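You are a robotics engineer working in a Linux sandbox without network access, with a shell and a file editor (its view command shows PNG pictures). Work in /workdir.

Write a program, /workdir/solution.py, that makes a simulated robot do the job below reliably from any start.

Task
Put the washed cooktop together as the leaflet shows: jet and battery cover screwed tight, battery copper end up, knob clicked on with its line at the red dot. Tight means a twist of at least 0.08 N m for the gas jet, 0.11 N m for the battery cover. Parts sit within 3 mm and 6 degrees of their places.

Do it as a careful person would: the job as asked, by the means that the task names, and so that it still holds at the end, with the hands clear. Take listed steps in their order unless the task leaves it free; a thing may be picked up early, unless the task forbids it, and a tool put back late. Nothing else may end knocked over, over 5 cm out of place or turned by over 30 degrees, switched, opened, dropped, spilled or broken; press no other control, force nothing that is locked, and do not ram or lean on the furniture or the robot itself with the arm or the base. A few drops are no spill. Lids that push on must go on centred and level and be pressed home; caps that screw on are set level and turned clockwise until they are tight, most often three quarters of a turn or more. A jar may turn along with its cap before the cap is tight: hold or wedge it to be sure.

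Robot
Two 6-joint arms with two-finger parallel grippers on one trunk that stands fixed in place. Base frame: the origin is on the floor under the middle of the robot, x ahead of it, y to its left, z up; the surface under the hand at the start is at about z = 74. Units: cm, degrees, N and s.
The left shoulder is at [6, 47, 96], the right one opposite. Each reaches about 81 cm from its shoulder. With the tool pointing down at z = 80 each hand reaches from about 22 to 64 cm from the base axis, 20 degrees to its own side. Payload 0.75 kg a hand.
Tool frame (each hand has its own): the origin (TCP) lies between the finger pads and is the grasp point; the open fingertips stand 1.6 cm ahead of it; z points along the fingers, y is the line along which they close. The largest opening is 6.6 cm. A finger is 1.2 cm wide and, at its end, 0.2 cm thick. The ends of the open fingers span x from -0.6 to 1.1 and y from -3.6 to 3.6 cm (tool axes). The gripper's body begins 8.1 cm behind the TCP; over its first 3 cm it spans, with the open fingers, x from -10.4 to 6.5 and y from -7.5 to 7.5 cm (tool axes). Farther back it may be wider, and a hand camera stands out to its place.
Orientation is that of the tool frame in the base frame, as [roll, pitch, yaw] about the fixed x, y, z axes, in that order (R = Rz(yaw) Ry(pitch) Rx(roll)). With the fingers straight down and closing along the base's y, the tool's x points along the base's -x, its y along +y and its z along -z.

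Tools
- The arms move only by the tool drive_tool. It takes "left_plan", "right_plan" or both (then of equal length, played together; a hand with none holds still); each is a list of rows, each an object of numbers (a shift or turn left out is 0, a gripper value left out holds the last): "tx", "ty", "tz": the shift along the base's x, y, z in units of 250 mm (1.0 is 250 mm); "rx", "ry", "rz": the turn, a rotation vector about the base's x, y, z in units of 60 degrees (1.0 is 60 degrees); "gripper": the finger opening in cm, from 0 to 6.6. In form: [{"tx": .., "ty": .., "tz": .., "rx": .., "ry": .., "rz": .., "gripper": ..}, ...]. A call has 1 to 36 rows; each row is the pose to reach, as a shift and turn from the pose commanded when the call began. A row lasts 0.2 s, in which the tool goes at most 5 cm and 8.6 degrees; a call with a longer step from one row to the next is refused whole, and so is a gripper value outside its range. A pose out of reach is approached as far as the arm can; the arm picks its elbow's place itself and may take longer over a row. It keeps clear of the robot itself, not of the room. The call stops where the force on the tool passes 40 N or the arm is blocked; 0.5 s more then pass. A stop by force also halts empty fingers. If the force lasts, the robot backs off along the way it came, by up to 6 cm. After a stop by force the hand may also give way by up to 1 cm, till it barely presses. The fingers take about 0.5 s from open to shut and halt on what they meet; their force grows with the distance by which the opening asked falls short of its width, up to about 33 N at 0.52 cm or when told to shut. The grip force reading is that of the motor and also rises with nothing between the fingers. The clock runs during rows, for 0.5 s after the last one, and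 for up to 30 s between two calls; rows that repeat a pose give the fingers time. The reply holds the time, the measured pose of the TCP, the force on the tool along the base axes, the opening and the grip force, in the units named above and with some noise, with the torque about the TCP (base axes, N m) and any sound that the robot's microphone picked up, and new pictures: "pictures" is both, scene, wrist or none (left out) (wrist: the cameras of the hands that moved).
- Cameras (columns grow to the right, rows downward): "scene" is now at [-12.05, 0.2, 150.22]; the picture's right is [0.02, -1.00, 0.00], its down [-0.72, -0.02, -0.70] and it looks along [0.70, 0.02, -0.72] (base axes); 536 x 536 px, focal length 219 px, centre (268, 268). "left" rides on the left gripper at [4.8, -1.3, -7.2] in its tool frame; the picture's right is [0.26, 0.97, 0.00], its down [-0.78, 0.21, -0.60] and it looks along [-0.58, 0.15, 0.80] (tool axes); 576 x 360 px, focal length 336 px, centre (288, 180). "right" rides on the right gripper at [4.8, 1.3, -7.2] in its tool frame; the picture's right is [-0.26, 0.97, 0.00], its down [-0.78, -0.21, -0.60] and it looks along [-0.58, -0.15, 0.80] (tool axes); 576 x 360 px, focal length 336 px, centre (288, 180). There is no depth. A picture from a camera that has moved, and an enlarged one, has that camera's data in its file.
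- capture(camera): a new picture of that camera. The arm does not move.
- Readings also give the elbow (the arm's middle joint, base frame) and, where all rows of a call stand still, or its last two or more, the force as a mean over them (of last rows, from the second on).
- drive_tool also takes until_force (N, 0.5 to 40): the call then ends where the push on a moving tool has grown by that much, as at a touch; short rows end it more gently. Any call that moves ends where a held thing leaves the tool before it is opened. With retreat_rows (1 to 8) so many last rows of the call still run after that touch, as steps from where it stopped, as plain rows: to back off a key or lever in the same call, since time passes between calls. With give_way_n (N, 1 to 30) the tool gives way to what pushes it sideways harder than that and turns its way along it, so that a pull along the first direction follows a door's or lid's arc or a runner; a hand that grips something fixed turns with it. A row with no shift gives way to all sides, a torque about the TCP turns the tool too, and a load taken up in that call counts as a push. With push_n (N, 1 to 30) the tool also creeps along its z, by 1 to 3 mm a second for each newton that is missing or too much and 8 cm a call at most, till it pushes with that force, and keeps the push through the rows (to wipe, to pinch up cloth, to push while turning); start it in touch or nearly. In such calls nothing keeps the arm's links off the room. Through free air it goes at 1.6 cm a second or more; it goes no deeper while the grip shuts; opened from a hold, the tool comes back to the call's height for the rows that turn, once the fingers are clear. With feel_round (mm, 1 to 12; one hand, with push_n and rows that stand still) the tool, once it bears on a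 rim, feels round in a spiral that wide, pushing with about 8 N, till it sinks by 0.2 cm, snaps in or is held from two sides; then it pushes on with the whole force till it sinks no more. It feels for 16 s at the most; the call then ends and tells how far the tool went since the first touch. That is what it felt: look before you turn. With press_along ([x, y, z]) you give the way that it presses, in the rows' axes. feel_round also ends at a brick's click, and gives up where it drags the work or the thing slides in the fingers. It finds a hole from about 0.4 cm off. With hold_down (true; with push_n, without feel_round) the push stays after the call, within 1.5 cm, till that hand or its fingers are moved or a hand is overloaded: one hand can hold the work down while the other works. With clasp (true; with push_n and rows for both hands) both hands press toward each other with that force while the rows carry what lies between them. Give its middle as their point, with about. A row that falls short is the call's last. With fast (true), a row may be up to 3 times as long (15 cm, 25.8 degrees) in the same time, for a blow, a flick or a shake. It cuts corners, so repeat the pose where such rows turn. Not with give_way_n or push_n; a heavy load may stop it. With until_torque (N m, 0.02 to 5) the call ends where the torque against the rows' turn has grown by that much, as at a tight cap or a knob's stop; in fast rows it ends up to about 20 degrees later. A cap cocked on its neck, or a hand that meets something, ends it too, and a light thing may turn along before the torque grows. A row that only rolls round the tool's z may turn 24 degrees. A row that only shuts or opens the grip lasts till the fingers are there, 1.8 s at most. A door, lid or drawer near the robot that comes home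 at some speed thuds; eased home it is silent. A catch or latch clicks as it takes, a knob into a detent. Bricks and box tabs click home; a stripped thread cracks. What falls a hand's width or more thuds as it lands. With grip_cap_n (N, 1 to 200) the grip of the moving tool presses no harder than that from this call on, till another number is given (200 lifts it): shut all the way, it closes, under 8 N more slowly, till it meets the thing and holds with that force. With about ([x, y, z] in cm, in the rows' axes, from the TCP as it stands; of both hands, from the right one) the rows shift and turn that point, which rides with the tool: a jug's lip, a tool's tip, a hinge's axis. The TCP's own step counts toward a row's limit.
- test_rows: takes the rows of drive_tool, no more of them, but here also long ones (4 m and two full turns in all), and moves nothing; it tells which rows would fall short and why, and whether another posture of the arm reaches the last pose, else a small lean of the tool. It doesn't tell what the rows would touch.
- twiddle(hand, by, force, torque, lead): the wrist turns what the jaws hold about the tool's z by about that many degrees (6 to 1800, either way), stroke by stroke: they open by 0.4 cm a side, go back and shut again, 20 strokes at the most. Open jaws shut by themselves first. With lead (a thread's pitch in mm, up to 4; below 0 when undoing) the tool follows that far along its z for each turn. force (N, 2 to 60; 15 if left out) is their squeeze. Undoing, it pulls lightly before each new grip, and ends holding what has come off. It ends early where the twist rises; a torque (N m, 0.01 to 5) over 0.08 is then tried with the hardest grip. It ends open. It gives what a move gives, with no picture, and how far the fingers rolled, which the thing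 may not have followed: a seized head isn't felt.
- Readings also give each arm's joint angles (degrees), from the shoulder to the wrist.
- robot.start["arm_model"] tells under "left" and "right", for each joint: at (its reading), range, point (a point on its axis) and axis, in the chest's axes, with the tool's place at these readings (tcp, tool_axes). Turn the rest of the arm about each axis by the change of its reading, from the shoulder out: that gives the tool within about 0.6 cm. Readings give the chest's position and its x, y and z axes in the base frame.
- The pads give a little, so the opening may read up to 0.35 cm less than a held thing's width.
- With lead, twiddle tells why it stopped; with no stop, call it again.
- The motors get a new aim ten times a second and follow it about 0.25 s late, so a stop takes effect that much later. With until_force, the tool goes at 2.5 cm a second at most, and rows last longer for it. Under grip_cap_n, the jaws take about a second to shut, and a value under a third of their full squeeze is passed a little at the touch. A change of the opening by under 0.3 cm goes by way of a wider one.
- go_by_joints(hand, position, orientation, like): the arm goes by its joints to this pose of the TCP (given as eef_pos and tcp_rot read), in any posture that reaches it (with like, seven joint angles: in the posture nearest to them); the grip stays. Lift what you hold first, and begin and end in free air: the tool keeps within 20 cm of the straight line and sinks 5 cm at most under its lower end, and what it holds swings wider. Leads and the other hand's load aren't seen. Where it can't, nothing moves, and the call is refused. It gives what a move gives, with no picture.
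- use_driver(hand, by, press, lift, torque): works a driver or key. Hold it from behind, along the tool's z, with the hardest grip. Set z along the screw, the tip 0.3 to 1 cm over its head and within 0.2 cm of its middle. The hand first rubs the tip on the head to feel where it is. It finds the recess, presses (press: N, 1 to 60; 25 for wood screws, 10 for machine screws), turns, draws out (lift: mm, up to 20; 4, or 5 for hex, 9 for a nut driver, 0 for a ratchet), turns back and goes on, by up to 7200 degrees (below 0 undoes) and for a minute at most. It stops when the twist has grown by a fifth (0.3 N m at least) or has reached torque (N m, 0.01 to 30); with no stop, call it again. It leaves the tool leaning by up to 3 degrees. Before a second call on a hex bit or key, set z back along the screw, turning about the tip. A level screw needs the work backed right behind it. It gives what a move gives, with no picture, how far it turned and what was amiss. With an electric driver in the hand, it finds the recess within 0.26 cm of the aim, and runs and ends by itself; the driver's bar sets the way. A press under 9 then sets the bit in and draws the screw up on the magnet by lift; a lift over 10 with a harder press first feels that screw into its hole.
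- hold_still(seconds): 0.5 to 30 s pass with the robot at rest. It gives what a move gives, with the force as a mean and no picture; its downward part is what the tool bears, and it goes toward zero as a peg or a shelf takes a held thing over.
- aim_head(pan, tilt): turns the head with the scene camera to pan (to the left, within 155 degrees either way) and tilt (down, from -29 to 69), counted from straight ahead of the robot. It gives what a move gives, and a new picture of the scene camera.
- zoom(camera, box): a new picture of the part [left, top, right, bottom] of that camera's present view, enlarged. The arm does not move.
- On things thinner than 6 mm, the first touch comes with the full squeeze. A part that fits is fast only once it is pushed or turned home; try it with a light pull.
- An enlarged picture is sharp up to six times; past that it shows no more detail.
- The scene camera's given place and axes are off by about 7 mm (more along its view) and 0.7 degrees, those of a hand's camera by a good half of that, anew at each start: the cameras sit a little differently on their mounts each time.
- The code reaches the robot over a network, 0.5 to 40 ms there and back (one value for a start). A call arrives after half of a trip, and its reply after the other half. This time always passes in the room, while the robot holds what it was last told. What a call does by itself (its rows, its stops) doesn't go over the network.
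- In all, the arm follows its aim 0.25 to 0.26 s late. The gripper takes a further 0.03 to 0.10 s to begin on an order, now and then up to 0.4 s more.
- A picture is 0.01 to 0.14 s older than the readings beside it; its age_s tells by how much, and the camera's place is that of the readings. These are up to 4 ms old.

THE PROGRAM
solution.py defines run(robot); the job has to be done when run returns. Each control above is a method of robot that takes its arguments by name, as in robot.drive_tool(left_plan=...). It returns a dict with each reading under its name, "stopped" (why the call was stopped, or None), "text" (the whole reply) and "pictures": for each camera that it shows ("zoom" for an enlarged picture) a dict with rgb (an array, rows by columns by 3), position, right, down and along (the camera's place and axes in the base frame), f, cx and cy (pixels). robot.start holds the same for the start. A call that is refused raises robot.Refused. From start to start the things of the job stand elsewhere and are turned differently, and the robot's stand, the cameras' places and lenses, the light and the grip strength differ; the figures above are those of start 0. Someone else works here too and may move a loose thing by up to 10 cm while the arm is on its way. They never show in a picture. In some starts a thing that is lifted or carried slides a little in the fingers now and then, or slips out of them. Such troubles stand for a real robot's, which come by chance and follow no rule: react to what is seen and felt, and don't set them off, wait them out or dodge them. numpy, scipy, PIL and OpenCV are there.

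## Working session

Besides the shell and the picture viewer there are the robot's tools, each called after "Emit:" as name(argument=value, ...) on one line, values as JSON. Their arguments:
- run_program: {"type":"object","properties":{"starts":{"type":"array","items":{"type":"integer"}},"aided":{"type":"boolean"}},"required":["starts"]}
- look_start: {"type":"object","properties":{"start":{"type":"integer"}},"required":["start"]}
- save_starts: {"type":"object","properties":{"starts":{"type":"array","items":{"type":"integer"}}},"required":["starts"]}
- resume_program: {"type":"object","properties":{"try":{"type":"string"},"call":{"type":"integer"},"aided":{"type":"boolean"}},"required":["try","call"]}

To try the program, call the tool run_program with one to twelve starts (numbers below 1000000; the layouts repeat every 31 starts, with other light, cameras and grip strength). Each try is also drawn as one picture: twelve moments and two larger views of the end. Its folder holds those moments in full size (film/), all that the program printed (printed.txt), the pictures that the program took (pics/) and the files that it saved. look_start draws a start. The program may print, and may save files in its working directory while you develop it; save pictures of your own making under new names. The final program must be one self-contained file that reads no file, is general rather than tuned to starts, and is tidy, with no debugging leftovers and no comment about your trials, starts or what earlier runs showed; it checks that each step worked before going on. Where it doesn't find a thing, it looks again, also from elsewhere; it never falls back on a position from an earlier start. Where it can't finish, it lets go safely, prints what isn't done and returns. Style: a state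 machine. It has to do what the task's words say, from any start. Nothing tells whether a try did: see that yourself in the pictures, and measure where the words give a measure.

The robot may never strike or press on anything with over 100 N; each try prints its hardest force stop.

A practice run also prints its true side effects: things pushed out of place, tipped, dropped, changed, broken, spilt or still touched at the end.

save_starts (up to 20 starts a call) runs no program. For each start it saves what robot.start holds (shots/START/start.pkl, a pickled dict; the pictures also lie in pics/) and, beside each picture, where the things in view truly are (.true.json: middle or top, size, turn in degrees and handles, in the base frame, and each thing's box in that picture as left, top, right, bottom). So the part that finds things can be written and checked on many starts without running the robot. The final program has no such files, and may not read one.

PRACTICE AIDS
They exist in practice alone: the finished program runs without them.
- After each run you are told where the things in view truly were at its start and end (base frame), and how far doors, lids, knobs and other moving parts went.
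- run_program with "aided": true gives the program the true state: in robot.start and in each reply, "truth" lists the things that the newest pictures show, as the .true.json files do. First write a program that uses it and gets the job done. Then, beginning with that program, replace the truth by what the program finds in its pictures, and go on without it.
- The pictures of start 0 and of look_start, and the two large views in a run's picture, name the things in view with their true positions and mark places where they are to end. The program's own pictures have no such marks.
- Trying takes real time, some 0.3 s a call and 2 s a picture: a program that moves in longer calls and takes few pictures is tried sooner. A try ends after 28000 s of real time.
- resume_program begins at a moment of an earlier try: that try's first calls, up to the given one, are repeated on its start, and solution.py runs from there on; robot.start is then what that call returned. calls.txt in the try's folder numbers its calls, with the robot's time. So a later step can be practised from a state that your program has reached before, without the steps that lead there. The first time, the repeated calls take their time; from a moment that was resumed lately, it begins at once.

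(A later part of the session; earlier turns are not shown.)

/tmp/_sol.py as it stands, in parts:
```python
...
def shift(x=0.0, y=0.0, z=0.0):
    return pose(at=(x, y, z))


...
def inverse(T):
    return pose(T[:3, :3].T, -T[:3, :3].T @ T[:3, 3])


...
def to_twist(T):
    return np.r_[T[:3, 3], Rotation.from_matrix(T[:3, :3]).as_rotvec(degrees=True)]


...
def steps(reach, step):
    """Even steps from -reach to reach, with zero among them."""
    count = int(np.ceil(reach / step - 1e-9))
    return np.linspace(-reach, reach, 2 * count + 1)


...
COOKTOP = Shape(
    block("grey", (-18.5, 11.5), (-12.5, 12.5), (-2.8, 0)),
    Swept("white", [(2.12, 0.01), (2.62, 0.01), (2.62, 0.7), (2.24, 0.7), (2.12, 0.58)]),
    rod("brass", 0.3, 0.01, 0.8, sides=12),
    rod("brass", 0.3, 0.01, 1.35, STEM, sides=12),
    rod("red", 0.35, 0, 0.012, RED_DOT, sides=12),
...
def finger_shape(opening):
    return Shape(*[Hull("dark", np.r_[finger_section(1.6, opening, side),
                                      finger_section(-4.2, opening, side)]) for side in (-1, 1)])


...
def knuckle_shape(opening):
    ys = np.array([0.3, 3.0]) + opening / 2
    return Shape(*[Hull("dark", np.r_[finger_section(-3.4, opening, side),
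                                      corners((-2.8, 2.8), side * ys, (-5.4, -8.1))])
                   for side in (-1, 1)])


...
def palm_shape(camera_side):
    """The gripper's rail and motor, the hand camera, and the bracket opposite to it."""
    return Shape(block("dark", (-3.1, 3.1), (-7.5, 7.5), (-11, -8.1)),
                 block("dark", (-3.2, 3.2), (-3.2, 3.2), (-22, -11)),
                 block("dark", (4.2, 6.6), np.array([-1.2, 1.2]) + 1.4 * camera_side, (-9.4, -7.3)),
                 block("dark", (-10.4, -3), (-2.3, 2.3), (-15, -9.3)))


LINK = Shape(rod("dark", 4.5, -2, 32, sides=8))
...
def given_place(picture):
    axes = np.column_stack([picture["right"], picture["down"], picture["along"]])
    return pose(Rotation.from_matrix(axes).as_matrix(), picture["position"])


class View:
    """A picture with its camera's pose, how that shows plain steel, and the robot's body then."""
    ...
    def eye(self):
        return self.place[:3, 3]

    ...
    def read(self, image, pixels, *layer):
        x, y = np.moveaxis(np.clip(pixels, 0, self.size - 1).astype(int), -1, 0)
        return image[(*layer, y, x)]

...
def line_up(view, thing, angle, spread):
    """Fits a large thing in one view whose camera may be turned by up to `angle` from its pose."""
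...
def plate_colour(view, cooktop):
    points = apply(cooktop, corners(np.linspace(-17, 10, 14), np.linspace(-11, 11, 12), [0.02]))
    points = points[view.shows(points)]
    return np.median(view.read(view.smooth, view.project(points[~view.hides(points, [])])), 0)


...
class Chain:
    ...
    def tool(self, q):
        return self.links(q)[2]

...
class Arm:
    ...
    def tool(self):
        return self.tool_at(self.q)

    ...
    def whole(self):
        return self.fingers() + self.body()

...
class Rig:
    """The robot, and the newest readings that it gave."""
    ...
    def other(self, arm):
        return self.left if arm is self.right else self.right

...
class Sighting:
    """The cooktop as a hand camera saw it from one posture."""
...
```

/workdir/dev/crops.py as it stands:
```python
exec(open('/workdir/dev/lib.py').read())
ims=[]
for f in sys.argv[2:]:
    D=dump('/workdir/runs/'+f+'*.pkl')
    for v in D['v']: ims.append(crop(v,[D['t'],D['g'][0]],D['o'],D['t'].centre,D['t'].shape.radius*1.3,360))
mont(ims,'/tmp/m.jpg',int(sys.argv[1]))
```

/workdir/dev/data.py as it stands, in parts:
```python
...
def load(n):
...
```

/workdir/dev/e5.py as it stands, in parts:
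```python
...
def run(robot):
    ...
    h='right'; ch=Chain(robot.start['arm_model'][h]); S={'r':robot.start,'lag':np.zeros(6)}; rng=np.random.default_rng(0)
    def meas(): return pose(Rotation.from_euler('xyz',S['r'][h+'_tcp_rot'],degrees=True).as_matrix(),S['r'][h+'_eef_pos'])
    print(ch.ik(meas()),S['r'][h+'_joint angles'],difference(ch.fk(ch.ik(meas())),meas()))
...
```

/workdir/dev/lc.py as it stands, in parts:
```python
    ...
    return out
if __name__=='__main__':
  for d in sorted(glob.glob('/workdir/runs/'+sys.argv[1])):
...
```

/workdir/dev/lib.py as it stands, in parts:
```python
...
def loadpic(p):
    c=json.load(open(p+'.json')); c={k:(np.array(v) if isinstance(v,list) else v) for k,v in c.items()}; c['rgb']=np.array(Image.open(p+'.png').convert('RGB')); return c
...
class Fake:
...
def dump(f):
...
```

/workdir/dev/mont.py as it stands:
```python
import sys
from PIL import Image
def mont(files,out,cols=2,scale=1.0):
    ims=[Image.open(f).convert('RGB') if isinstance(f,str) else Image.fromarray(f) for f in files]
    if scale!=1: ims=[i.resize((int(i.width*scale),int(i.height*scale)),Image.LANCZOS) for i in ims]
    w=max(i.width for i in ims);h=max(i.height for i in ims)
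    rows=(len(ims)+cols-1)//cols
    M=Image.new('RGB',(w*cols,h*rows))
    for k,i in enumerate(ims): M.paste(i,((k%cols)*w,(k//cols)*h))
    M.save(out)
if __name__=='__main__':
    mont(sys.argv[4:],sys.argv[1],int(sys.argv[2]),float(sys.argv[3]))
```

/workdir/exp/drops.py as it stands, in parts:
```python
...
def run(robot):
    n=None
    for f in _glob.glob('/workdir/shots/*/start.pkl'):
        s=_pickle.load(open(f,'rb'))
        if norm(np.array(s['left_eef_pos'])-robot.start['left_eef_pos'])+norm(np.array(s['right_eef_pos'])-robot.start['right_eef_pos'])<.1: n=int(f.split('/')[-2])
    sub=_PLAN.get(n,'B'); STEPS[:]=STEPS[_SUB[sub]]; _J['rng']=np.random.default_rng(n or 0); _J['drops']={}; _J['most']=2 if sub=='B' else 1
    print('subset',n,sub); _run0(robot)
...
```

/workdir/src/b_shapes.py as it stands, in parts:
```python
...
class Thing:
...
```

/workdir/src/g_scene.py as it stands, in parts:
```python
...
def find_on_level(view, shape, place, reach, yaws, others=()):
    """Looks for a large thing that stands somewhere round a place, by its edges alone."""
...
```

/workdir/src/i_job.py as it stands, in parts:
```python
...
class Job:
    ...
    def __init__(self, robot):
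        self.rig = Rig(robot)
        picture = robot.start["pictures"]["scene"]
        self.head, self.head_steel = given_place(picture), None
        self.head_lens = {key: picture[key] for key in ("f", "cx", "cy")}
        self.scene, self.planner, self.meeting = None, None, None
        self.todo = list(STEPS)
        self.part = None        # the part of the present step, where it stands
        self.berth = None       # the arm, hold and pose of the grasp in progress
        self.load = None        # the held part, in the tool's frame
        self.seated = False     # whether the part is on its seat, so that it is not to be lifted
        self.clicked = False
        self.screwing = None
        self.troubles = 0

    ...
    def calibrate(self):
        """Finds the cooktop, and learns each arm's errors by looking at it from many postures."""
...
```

```bash
cd /workdir && for s in 0 3 7; do echo == $s; grep -v "  reg \|   push\|  grip\|RECOVER\|  settle\|advance\|search\|sought\|cpu\|SURVEY\|align_\|check_\|misplace\|INSERT\|CHECK" runs/026_start$s/trace.txt | awk '/DROP pan support 2/{f=1} f' | sed -E "s/missing.*//; s/\('support', (\[[^]]*\]), 0\),? ?//g; s/moved \[[^]]*\]//; s/pan support (finger|fi)//g" | awk '/snap.*choose/{if($5>b){b=$5;l=$0}; next} {if(l){print l; l=""; b=0}; print}' | cut -c1-190 | head -44; done
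```

```text
== 0
 410.2 DROP pan support 2 [-1.45  0.94  2.28]
 412.5 TROUBLE test drop
 483.9   TRUTH [('burner cap', [47.6, -25.3, 75.4], 25), ('', [40.9, -23.9, 76.8], 78), ('', [27.6, -35.9, 74.9], 90)]
 483.9   found [('support', [28.4, -35.6, 74.9], 90), ('support', [36.7, -30.7, 78.6], 178)] 
 483.9 CHOOSE pan support 2
 527.3   snap o011_choose_support.jpg score 0.64  at [ 35.64 -24.61  78.55] tilt 0.7
 527.3 PICK pan support 2 q2=93 right str0 pinch2 lean36 az-90 cost0.4
 535.0   snap o012_pick_support.jpg score 0.58  at [ 35.62 -24.61  78.54] tilt 0.61
 551.6 CARRY pan support 2
 566.1 ALIGN pan support 2 q2=51 right str0 pinch2 lean36 az72 cost1.2
 591.5    circle 0.15 h 0.72
 599.3 CHOOSE pan support 5
 623.0   snap o016_choose_support.jpg score 0.67  at [ 35.94 -37.63  78.52] tilt 0.89
 623.0 PICK pan support 5 q2=131 right str0 pinch1 lean23 az89 cost0.2
 629.6   snap o017_pick_support.jpg score 0.64  at [ 35.96 -37.61  78.52] tilt 0.64
 645.5 DROP pan support 5 [0.32 0.69 1.36]
 647.8 TROUBLE test drop
 713.3   TRUTH [('burner cap', [47.6, -25.3, 75.4], 25), ('', [40.2, -23.5, 76.8], 118), ('', [27.6, -35.9, 74.9], 90), ('', [35.5, -34.0, 75.3], 58)]
 713.3   found [('support', [28.4, -35.6, 74.9], 90), ('support', [36.3, -33.6, 75.3], 58), ('support', [37.9, -25.8, 74.9], 89)] 
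 713.3 CHOOSE pan support 5
 755.8   snap o018_choose_support.jpg score 0.73  at [ 36.3 -33.5  75.2] tilt 58.27
 755.8 PICK pan support 5 q2=111 right str0 pinch1 lean28 az-88 cost0.2
 761.7   snap o019_pick_support.jpg score 0.56  at [ 36.25 -33.54  75.19] tilt 58.35
 776.6 CARRY pan support 5
 782.5 ALIGN pan support 5 q2=63 right str0 pinch1 lean30 az108 cost0.5
 819.6 CHOOSE pan support 3
 837.0   snap o023_choose_support.jpg score 0.67  at [ 28.37 -35.55  74.85] tilt 90.44
 837.0 TROUBLE there is no way to take hold of the pan support 3
 841.2   TRUTH [('burner cap', [47.6, -25.3, 75.4], 25), ('', [40.2, -23.5, 76.8], 118), ('', [27.6, -35.9, 74.9], 90)]
 841.2   found [('support', [28.4, -35.6, 74.9], 90), ('support', [38.0, -25.9, 74.9], 89)] 
 841.2 CHOOSE pan support 3
 853.8   snap o024_choose_support.jpg score 0.71  at [ 28.38 -35.54  74.84] tilt 90.08
 853.8 TROUBLE there is no way to take hold of the pan support 3
 858.5   TRUTH [('burner cap', [47.6, -25.3, 75.4], 25), ('', [40.2, -23.5, 76.8], 118), ('', [27.6, -35.9, 74.9], 90)]
 858.5   found [('support', [28.4, -35.6, 74.8], 90), ('support', [37.9, -25.8, 74.9], 89)] 
 858.5 CHOOSE pan support 3
 872.0   snap o025_choose_support.jpg score 0.67  at [ 28.33 -35.54  74.87] tilt 89.79
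 872.0 TROUBLE there is no way to take hold of the pan support 3
 877.6   TRUTH [('burner cap', [47.6, -25.3, 75.4], 25), ('', [40.2, -23.5, 76.8], 118), ('', [27.6, -35.9, 74.9], 90)]
 877.6   found [('support', [28.4, -35.6, 74.9], 89), ('support', [37.9, -25.8, 74.9], 89)] 
 877.6 CHOOSE pan support 3
 891.0   snap o026_choose_support.jpg score 0.71  at [ 28.38 -35.53  74.86] tilt 90.21
 891.0 TROUBLE there is no way to take hold of the pan support 3
 895.0   TRUTH [('burner cap', [47.6, -25.3, 75.4], 25), ('', [40.2, -23.5, 76.8], 118), ('', [27.6, -35.9, 74.9], 90)]
== 3
 587.4 DROP pan support 2 [ 0.25 -1.22  1.08]
 589.6 TROUBLE test drop
 652.1   TRUTH [('', [37.1, -22.4, 75.1], 81), ('', [45.0, -36.4, 76.6], 76)]
 652.1   found [('support', [36.8, -9.2, 77.1], 89), ('support', [46.2, -35.8, 75.3], 58)] 
 652.1 CHOOSE pan support 2
 694.7   snap o022_choose_support.jpg score 0.63  at [ 45.19 -24.89  78.68] tilt 0.91
 694.7 PICK pan support 2 q2=59 right str0 pinch3 lean48 az-89 cost1.7
 708.3   snap o023_pick_support.jpg score 0.54  at [ 45.21 -24.88  78.66] tilt 0.3
 721.8 CARRY pan support 2
 734.5 ALIGN pan support 2 q2=33 right str0 pinch3 lean47 az73 cost3.0
 772.1 CHOOSE pan support 5
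 790.7   snap o035_choose_support.jpg score 0.59  at [ 44.97 -36.19  76.66] tilt 76.44
 790.7 PICK pan support 5 q2=106 right str0 pinch0 lean4 az-88 cost0.1
 809.6   snap o038_pick_support.jpg score 0.64  at [ 45.   -36.19  76.63] tilt 76.7
 825.6 DROP pan support 5 [-0.06 -1.02  1.84]
 827.9 TROUBLE test drop
 888.9   TRUTH [('', [37.1, -22.4, 75.1], 81), ('', [44.9, -37.4, 76.7], 78)]
 888.9   found [('support', [36.8, -9.3, 77.1], 89), ('support', [49.9, -32.6, 78.6], 178)] 
 888.9 CHOOSE pan support 5
 933.9   snap o039_choose_support.jpg score 0.66  at [ 51.2  -24.97  78.6 ] tilt 1.79
 933.9 PICK pan support 5 q2=90 right str0 pinch1 lean22 az88 cost0.2
 942.1   snap o040_pick_support.jpg score 0.66  at [ 51.2  -24.93  78.61] tilt 1.61
 955.6 CARRY pan support 5
 955.6 HAND_OVER pan support 5
 969.2   snap o041_hand_over_support.jpg score 0.66  at [40.81  1.11 96.44] tilt 21.83
 986.0 CARRY pan support 5
 995.0 ALIGN pan support 5 q2=45 left str0 pinch3 lean60 az-70 cost2.8
1018.6    circle 0.15 h 0.33
1023.6 CHOOSE pan support 3
1040.0   snap o052_choose_support.jpg score 0.43  at [ 49.25 -35.62  74.55] tilt 102.25
1040.0 TROUBLE the pan support 3 is not where it was
1097.7   TRUTH [('', [37.1, -22.4, 75.1], 81), ('', [44.9, -37.4, 76.7], 78)]
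1097.7   found [('support', [36.8, -9.3, 77.1], 89), ('support', [61.4, 13.5, 74.9], 89)] 
1097.7 CHOOSE pan support 3
1141.1   snap o059_choose_support.jpg score 0.42  at [36.32 -8.72 77.06] tilt 91.72
1141.1 TROUBLE the pan support 3 is not where it was
1202.5   TRUTH [('', [37.1, -22.4, 75.1], 81), ('', [44.9, -37.4, 76.7], 78)]
1202.5   found [('support', [45.8, -34.1, 74.9], 89), ('support', [27.4, 44.8, 74.5], 89)] 
1202.5 CHOOSE pan support 3
1246.2   snap o073_choose_support.jpg score 0.71  at [ 44.89 -37.09  76.83] tilt 78.04
1246.2 PICK pan support 3 q2=111 right str0 pinch0 lean29 az91 cost0.2
1262.7   snap o077_pick_support.jpg score 0.6  at [ 44.9  -37.09  76.82] tilt 78.14
1279.4 DROP pan support 3 [-1.16 -0.33  1.29]
1281.7 TROUBLE test drop
== 7
 446.2 DROP pan support 2 [-0.82 -0.6   2.18]
 449.3 TROUBLE test drop
 524.5   TRUTH [('', [39.6, -18.9, 75.1], 61), ('', [44.5, -22.4, 76.7], 78)]
 524.5   found [('support', [39.5, -18.9, 75.3], 58), ('support', [32.2, -8.7, 74.9], 58)] 
 524.5 CHOOSE pan support 2
 568.5   snap o010_choose_support.jpg score 0.69  at [ 45.32 -38.14  78.62] tilt 1.36
 568.5 PICK pan support 2 q2=88 right str0 pinch3 lean48 az-89 cost1.3
 574.8   snap o011_pick_support.jpg score 0.59  at [ 45.31 -38.15  78.61] tilt 0.9
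 590.7 CARRY pan support 2
 603.3 ALIGN pan support 2 q2=50 right str0 pinch3 lean48 az71 cost1.5
 635.5 CHOOSE pan support 5
 654.2   snap o014_choose_support.jpg score 0.62  at [ 39.63 -18.97  75.04] tilt 61.71
 654.2 PICK pan support 5 q2=93 right str0 pinch0 lean7 az-95 cost0.1
 659.0   snap o015_pick_support.jpg score 0.61  at [ 39.67 -19.07  75.05] tilt 61.44
 672.8 DROP pan support 5 [-1.48  0.96  1.99]
 674.8 TROUBLE test drop
 734.7   TRUTH [('', [38.6, -20.5, 75.7], 52), ('', [44.5, -22.4, 76.7], 78)]
 734.7   found [('support', [32.2, -8.6, 74.9], 58), ('support', [47.7, -24.1, 77.5], 89)] 
 734.7 CHOOSE pan support 5
 777.6   snap o016_choose_support.jpg score 0.68  at [ 51.34 -25.1   78.57] tilt 0.09
 777.6 PICK pan support 5 q2=93 right str0 pinch0 lean47 az89 cost0.6
 786.8   snap o017_pick_support.jpg score 0.7  at [ 51.35 -25.09  78.57] tilt 0.41
 799.0 CARRY pan support 5
 803.5 ALIGN pan support 5 q2=38 right str0 pinch0 lean48 az107 cost1.8
 832.7 CHOOSE pan support 3
 850.7   snap o027_choose_support.jpg score 0.51  at [ 33.7  -10.94  78.07] tilt 13.38
 850.7 TROUBLE there is no way to take hold of the pan support 3
 923.3   TRUTH [('', [38.6, -19.0, 75.1], 61), ('', [44.4, -22.4, 76.7], 78)]
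 923.3   found [('support', [47.6, -24.4, 77.5], 89), ('support', [38.5, -18.9, 75.3], 58)] 
 923.3 CHOOSE pan support 3
 968.4   snap o038_choose_support.jpg score 0.43  at [ 46.99 -21.68  79.09] tilt 25.24
 968.4 TROUBLE the pan support 3 is not where it was
1037.8   TRUTH [('', [38.6, -19.0, 75.1], 61), ('', [44.4, -22.4, 76.7], 78)]
1037.8   found [('support', [38.5, -18.9, 75.3], 58), ('support', [29.3, 4.9, 74.5], 90)] 
1037.8 CHOOSE pan support 3
1079.4   snap o042_choose_support.jpg score 0.65  at [ 38.7  -19.02  75.12] tilt 61.03
1079.4 PICK pan support 3 q2=115 right str0 pinch6 lean16 az88 cost0.5
1090.4   snap o043_pick_support.jpg score 0.78  at [ 38.74 -19.01  75.1 ] tilt 61.12
1106.4 DROP pan support 3 [-0.1  -0.59  0.7 ]
1109.0 TROUBLE test drop
1166.8   TRUTH [('', [38.4, -18.7, 75.1], 61), ('', [44.4, -22.4, 76.7], 78)]
1166.8   found [('support', [29.4, 4.6, 74.5], 90), ('support', [38.3, -18.7, 75.3], 58)] 
1166.8 CHOOSE pan support 3
1209.9   snap o049_choose_support.jpg score 0.61  at [ 38.51 -18.85  75.07] tilt 60.77
```

```bash
cd /workdir && cat dev/p1.py; head -30 dev/data.py; python3 dev/crops.py 4 026_start0/o023 026_start3/o052 026_start3/o073 026_start7/o027 026_start7/o038 026_start16/o011
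```

```text
exec(open('/workdir/dev/layout.py').read())
import os
rig=Rig(Fake(0))
def desc(b): 
    return '%s l%d az%d'%(b.arm.side[0],180-tilt(b.tool),heading(b.tool[:,2]))
V=len(sys.argv)<5
order=sys.argv[1]; S=[s for s in STEPS if s.shape is SUPPORT]; S=[[s for s in S if s.name[-1]==str(int(k)+1)][0] for k in order[:5]]
ST=STEPS[:6]+S+STEPS[11:]
for n in map(int,sys.argv[2:]):
    sc=true_scene(n); out=[]; t0=time.time()
    for st in ST[int(os.environ.get("FROM",0)):]:
        parts=[p for p in sc.loose if p.shape is st.shape]
        if not parts: continue
        p=parts[0]
        if len(order)==5 or st.shape is SUPPORT:
          t=time.time(); pl=Planner(rig,sc,st)
          R=[(pl.fetching(p),p) for p in parts]; (c,pick),p=min(R,key=lambda r:r[0][0]); o='%s %.1f'%(st.name.split()[-1],c)
          if pick:
            o+=' %s h%d'%(desc(pick),PINCHES[st.shape].index(pick.hold.pinch)); b=pick
            pp=pl.placing(b.arm,b.hold)
            if pp and pp.cost+pick.cost<c+.01: o+='>%s s%d'%(desc(pp),pp.stroke)
            else:
                m=pl.passing([pick])
                if m and m.cost<c+.01: b=m.taking; o+=' HO h%d>%s'%(PINCHES[st.shape].index(b.hold.pinch),desc(pl.placing(b.arm,b.hold)))
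                else: o+=' PUT'
          if V or c>4.5 or 'HO' in o: out.append(o+' (%d %.0fs)'%(len(pl.endings),time.time()-t))
        sc.loose.remove(p); sc.fitted.append(p.at(sc.place_of(st)))
    print(order,n,sc.cooktop.pose[:2,3],round(time.time()-t0),' | '.join(out),flush=True)
exec(open('/workdir/dev/lib.py').read())
RUNS={int(f.split('start')[1].split('/')[0]):f for f in sorted(glob.glob('/workdir/runs/01[12]_*/log.pkl'))}
NAMES={'gas jet':JET,'drip guard':GUARD,'burner cup':CUP,'flame ring':RING,'burner crown':CROWN,'burner cap':CAP,'pan support finger':SUPPORT,'igniter battery':BATTERY,'gas knob':KNOB,'battery cover':COVER}
def load(n):
    L=pickle.load(open(RUNS[n],'rb'))
    class F: start=L['start']; Refused=RuntimeError
    rig=Rig(F); L['rig']=rig
    for a in rig.arms: a.zeros,a.mount,a.footing=L['cal_state'][a.side]
    L.setdefault('truth',L['start']['truth'])
    v=View(L['head'][1],given_place(L['head'][1])); f=line_up(v,Thing(COOKTOP,L['W']),[],2.5,[1,1,1,1,1,1])
    L['H']=L['W']@inverse(f.pose)@v.place
    L['hv']=[View(p,L['H']) for p in L['head']]
    L['w']={}; L['w']=whites(L)
    for v in L['hv']: v.steel=L['w']['scene']
    return L
def handview(L,p):
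    rig=L['rig']; rig.reply.update(p['reply']); a=getattr(rig,p['side']); return View(p,a.tool@a.mount,L['w'].get(a.side)),a
def plate_colour(v,W,others):
    P=apply(W,corners(np.linspace(-17,10,14),np.linspace(-11,11,12),[0.02])); P=P[v.shows(P)]; P=P[~hidden(v.eye,P,others)]
    return v.read(v.smooth,v.project(P))
def whites(L):
    w={'scene':np.median(plate_colour(L['hv'][1],L['W'],[]),0)}
    for s in('left','right'):
        C=[]
        for p in L['cal']:
            if p['side']==s: v,a=handview(L,p); C.append(np.median(plate_colour(v,L['W'],a.fingers()),0))
        w[s]=np.median(C,0); w[s+'_all']=np.array(C)
    return w
def truth_things(L):
    out=[]
```

View /tmp/m.jpg

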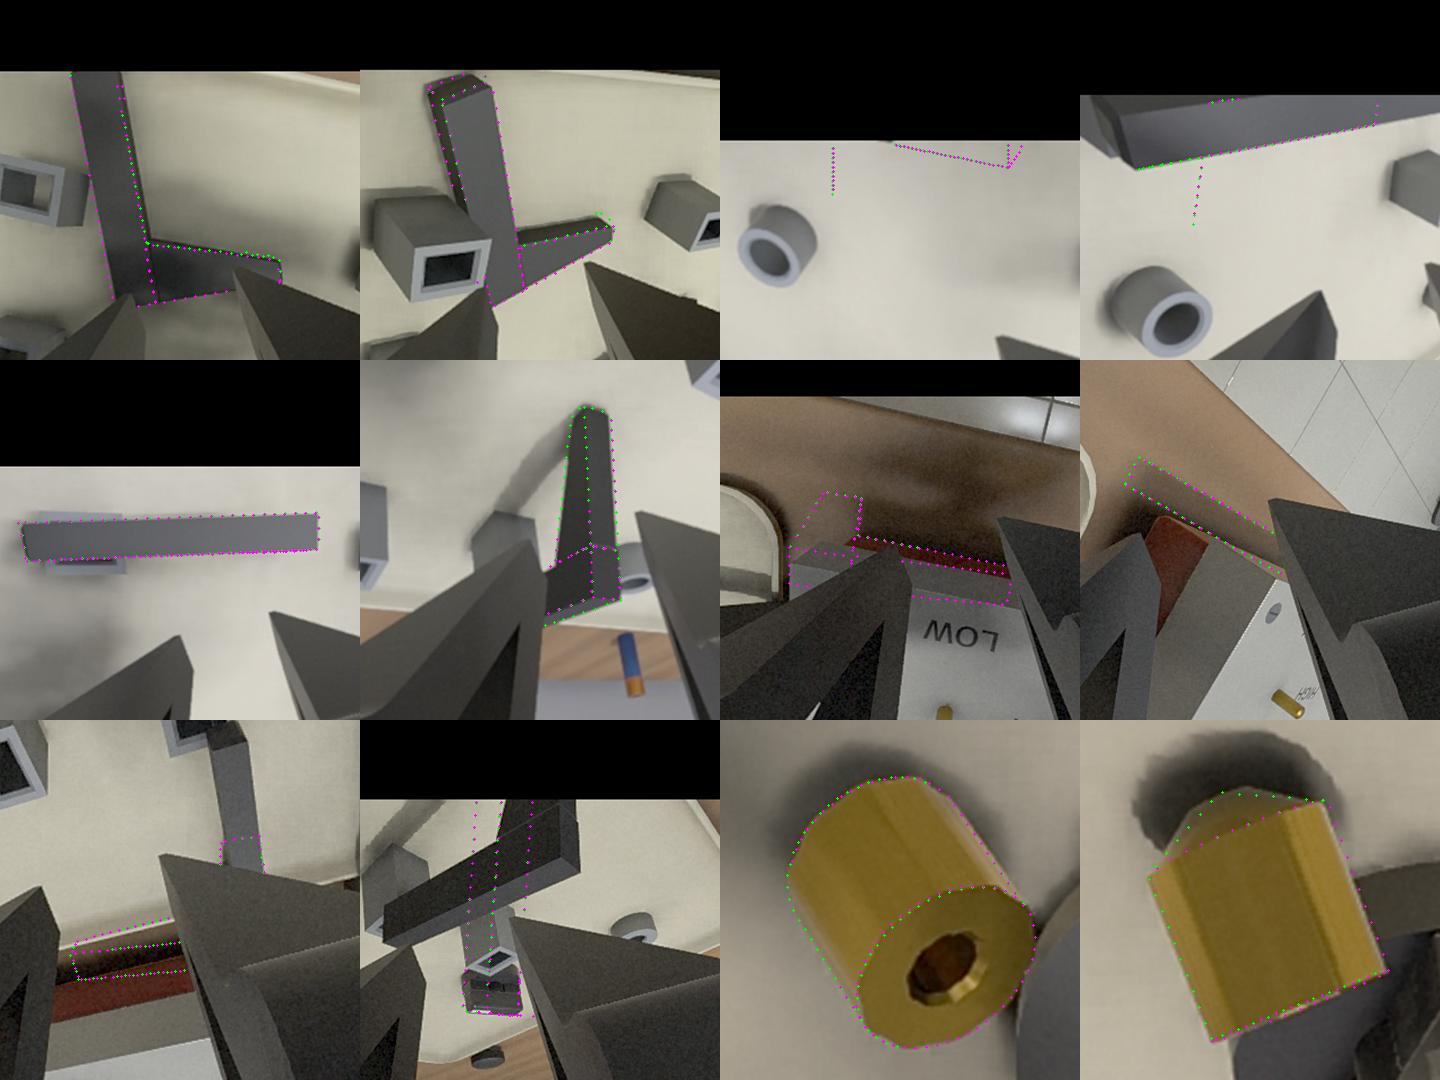

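```bash
cd /workdir && ls runs/026_start3/pics | grep json | tr '\n' ' ' | cut -c1-900; echo; cat runs/026_start3/pics/004_zoom.json | tr -d '\n ' | cut -c1-600; echo; sed -n 1,6p runs/026_start3/calls.txt | cut -c1-200; grep -n "zoom" runs/026_start3/calls.txt | sed -n 1,8p | cut -c1-160; nproc; free -g | head -2
```

```text
000_left.json 000_right.json 000_scene.json 004_zoom.json 007_left.json 010_left.json 014_left.json 016_left.json 020_left.json 023_left.json 026_left.json 031_right.json 034_right.json 037_right.json 041_right.json 044_right.json 048_right.json 051_right.json 054_right.json 057_zoom.json 058_zoom.json 059_zoom.json 060_zoom.json 061_zoom.json 064_zoom.json 066_zoom.json 069_right.json 088_zoom.json 089_zoom.json 090_zoom.json 091_zoom.json 092_zoom.json 095_right.json 097_left.json 100_right.json 102_left.json 105_right.json 107_left.json 110_right.json 112_left.json 116_zoom.json 118_zoom.json 120_right.json 136_zoom.json 140_right.json 142_zoom.json 144_zoom.json 145_right.json 168_zoom.json 169_right.json 170_zoom.json 174_zoom.json 176_zoom.json 179_zoom.json 180_zoom.json 181_zoom.json 182_zoom.json 183_zoom.json 185_right.json 188_left.json 190_right.json 192_left.json 194_right.j

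{"position":[-13.12,0.76,148.81],"right":[0.1,-0.995,0.0],"down":[-0.8205,-0.0824,-0.5656],"along":[0.5628,0.0565,-0.8247],"f":917.5,"cx":177.9,"cy":385.8,"age_s":0.037}

1 4.6 s drive_tool
2 7.1 s drive_tool
3 7.2 s zoom
4 13.4 s drive_tool
5 13.4 s capture
6 20.0 s drive_tool
3:3 7.2 s zoom
40:40 118.5 s zoom
41:41 118.6 s zoom
42:42 118.6 s zoom
43:43 118.7 s zoom
44:44 118.7 s zoom
46:46 152.5 s zoom
48:48 157.7 s zoom
2
               total        used        free      shared  buff/cache   available
Mem:               3           0           3           0           0           3
```

```bash
cd /workdir && cat > dev/replay.py <<'EOF'
# rebuild the surveys of a traced run from its pictures -> /tmp/sv_RUN_START.pkl
exec(open('/workdir/dev/lib.py').read())
import os,ast
def replay(run,n):
    d=f'/workdir/runs/{run}_start{n}'; rig=Rig(Fake(n))
    names=sorted([f[:-5] for f in os.listdir(d+'/pics') if f.endswith('.json') and 'true' not in f and not f.startswith('000')],key=lambda s:int(s.split('_')[0]))
    P=[(s.split('_')[1],d+'/pics/'+s) for s in names]
    def pose_arm(arm,p):
        T=given_place(p)@inverse(arm.given_mount)
        rig.reply[arm.side+'_eef_pos']=T[:3,3]; rig.reply[arm.side+'_tcp_rot']=Rotation.from_matrix(T[:3,:3]).as_euler('xyz',degrees=True)
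    def park(arm):
        T=arm.chain.tool(arm.parked); rig.reply[arm.side+'_eef_pos']=T[:3,3]; rig.reply[arm.side+'_tcp_rot']=Rotation.from_matrix(T[:3,:3]).as_euler('xyz',degrees=True)
    body=lambda: rig.left.whole()+rig.right.whole()
    for a in rig.arms: park(a)
    head=given_place(rig.reply['pictures']['scene']); hv=View(loadpic(P[0][1]),head,None,body())
    fit=find_on_level(hv,COOKTOP,shift(50,0,80.8),(16,14),steps(9,3)); W=fit.pose; S=[]; C={'left':[],'right':[]}; i=1
    while P[i][0]!='zoom':
        arm=getattr(rig,P[i][0]); p=loadpic(P[i][1]); park(rig.other(arm)); pose_arm(arm,p); v=View(p,arm.tool@arm.mount,None,body()); i+=1
        f=line_up(v,Thing(COOKTOP,W),10 if len(C[arm.side])<3 else 5,(3,3,3,5,5,5))
        if f.agreement>.6:
            S.append(Sighting(arm,arm.q,inverse(v.place)@f.pose,np.linalg.cholesky(f.information+1e-6*np.eye(6)).T)); C[arm.side].append(plate_colour(v,f.pose)); W=calibrate(rig.arms,S,fit.pose)[0]
    for a in rig.arms: a.steel=np.median(C[a.side],0)
    f=line_up(hv,Thing(COOKTOP,W),2.5,np.ones(6)); head=W@inverse(f.pose)@head; hs=plate_colour(hv,f.pose)
    ishead=lambda k: k<len(P) and P[k][0]=='zoom' and json.load(open(P[k][1]+'.json'))['position'][2]>140
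    TR=[ast.literal_eval(l.split('TRUTH')[1].strip()) for l in open(d+'/trace.txt') if ' TRUTH ' in l]; out=[]
    while i<len(P):
        if all(ishead(i+k) for k in range(5)) and not ishead(i+5):
            for a in rig.arms: park(a)
            V=[(P[i+k][1],head,hs,[(t.pose) for t in body()]) for k in range(5)]; i+=5
            while i<len(P) and P[i][0]!='zoom' and len(V)<13:
                arm=getattr(rig,P[i][0]); pose_arm(arm,loadpic(P[i][1])); V.append((P[i][1],arm.tool@arm.mount,arm.steel,[t.pose for t in body()])); i+=1
            out.append(dict(W=W,V=V,truth=TR[len(out)] if len(out)<len(TR) else None))
        else: i+=1
    pickle.dump(out,open(f'/tmp/sv_{run}_{n}.pkl','wb')); print(n,len(out),len(TR),[len(o['V']) for o in out],to_twist(W))
def views_of(sv):
    shapes=[finger_shape(6.5),knuckle_shape(6.5),palm_shape(-1),LINK,LINK,finger_shape(6.5),knuckle_shape(6.5),palm_shape(1),LINK,LINK]
    return [View(loadpic(p),place,steel,[Thing(s,T) for s,T in zip(shapes,b)]) for p,place,steel,b in sv['V']]
if __name__=='__main__':
    for n in sys.argv[2:]: replay(sys.argv[1],int(n))
EOF
(python3 dev/replay.py 026 0 3 7 16 > /tmp/a.txt 2>&1 & python3 dev/replay.py 026 2 5 9 20 > /tmp/b.txt 2>&1; wait); cat /tmp/a.txt /tmp/b.txt; grep -h "  W " runs/026_start{0,3}/trace.txt
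```

```text
0 21 21 [5, 13, 13, 13, 6, 6, 5, 5, 6, 6, 6, 6, 5, 6, 5, 6, 6, 6, 5, 6, 5] [45.85 -0.88 80.8   0.    0.    0.71]
3 23 23 [5, 13, 13, 6, 13, 13, 13, 13, 13, 13, 13, 13, 13, 13, 13, 13, 13, 13, 13, 13, 8, 13, 13] [55.42 -0.95 80.8  -0.   -0.    1.46]
7 15 15 [5, 13, 13, 13, 13, 13, 13, 13, 13, 5, 5, 6, 5, 6, 5] [52.97 -1.28 80.8   0.    0.   -0.09]
16 15 15 [5, 13, 5, 5, 5, 5, 5, 5, 5, 8, 8, 5, 5, 5, 5] [54.84 -1.58 80.8  -0.    0.    0.1 ]
2 8 7 [5, 5, 5, 5, 5, 5, 5, 6] [49.49 -0.91 80.8  -0.    0.    1.96]
5 13 13 [6, 13, 13, 5, 5, 13, 13, 13, 13, 6, 13, 13, 6] [56.08 -2.06 80.8   0.    0.   -0.07]
9 8 7 [13, 9, 5, 5, 5, 13, 9, 6] [50.09 -1.3  80.8  -0.    0.    1.45]
20 9 8 [5, 5, 6, 8, 5, 5, 5, 5, 5] [46.81 -6.07 80.8  -0.    0.   -1.81]
 133.1   W [45.72 -0.99 80.8   0.    0.    0.57]
 118.3   W [55.41 -0.92 80.8  -0.   -0.    1.57]
```

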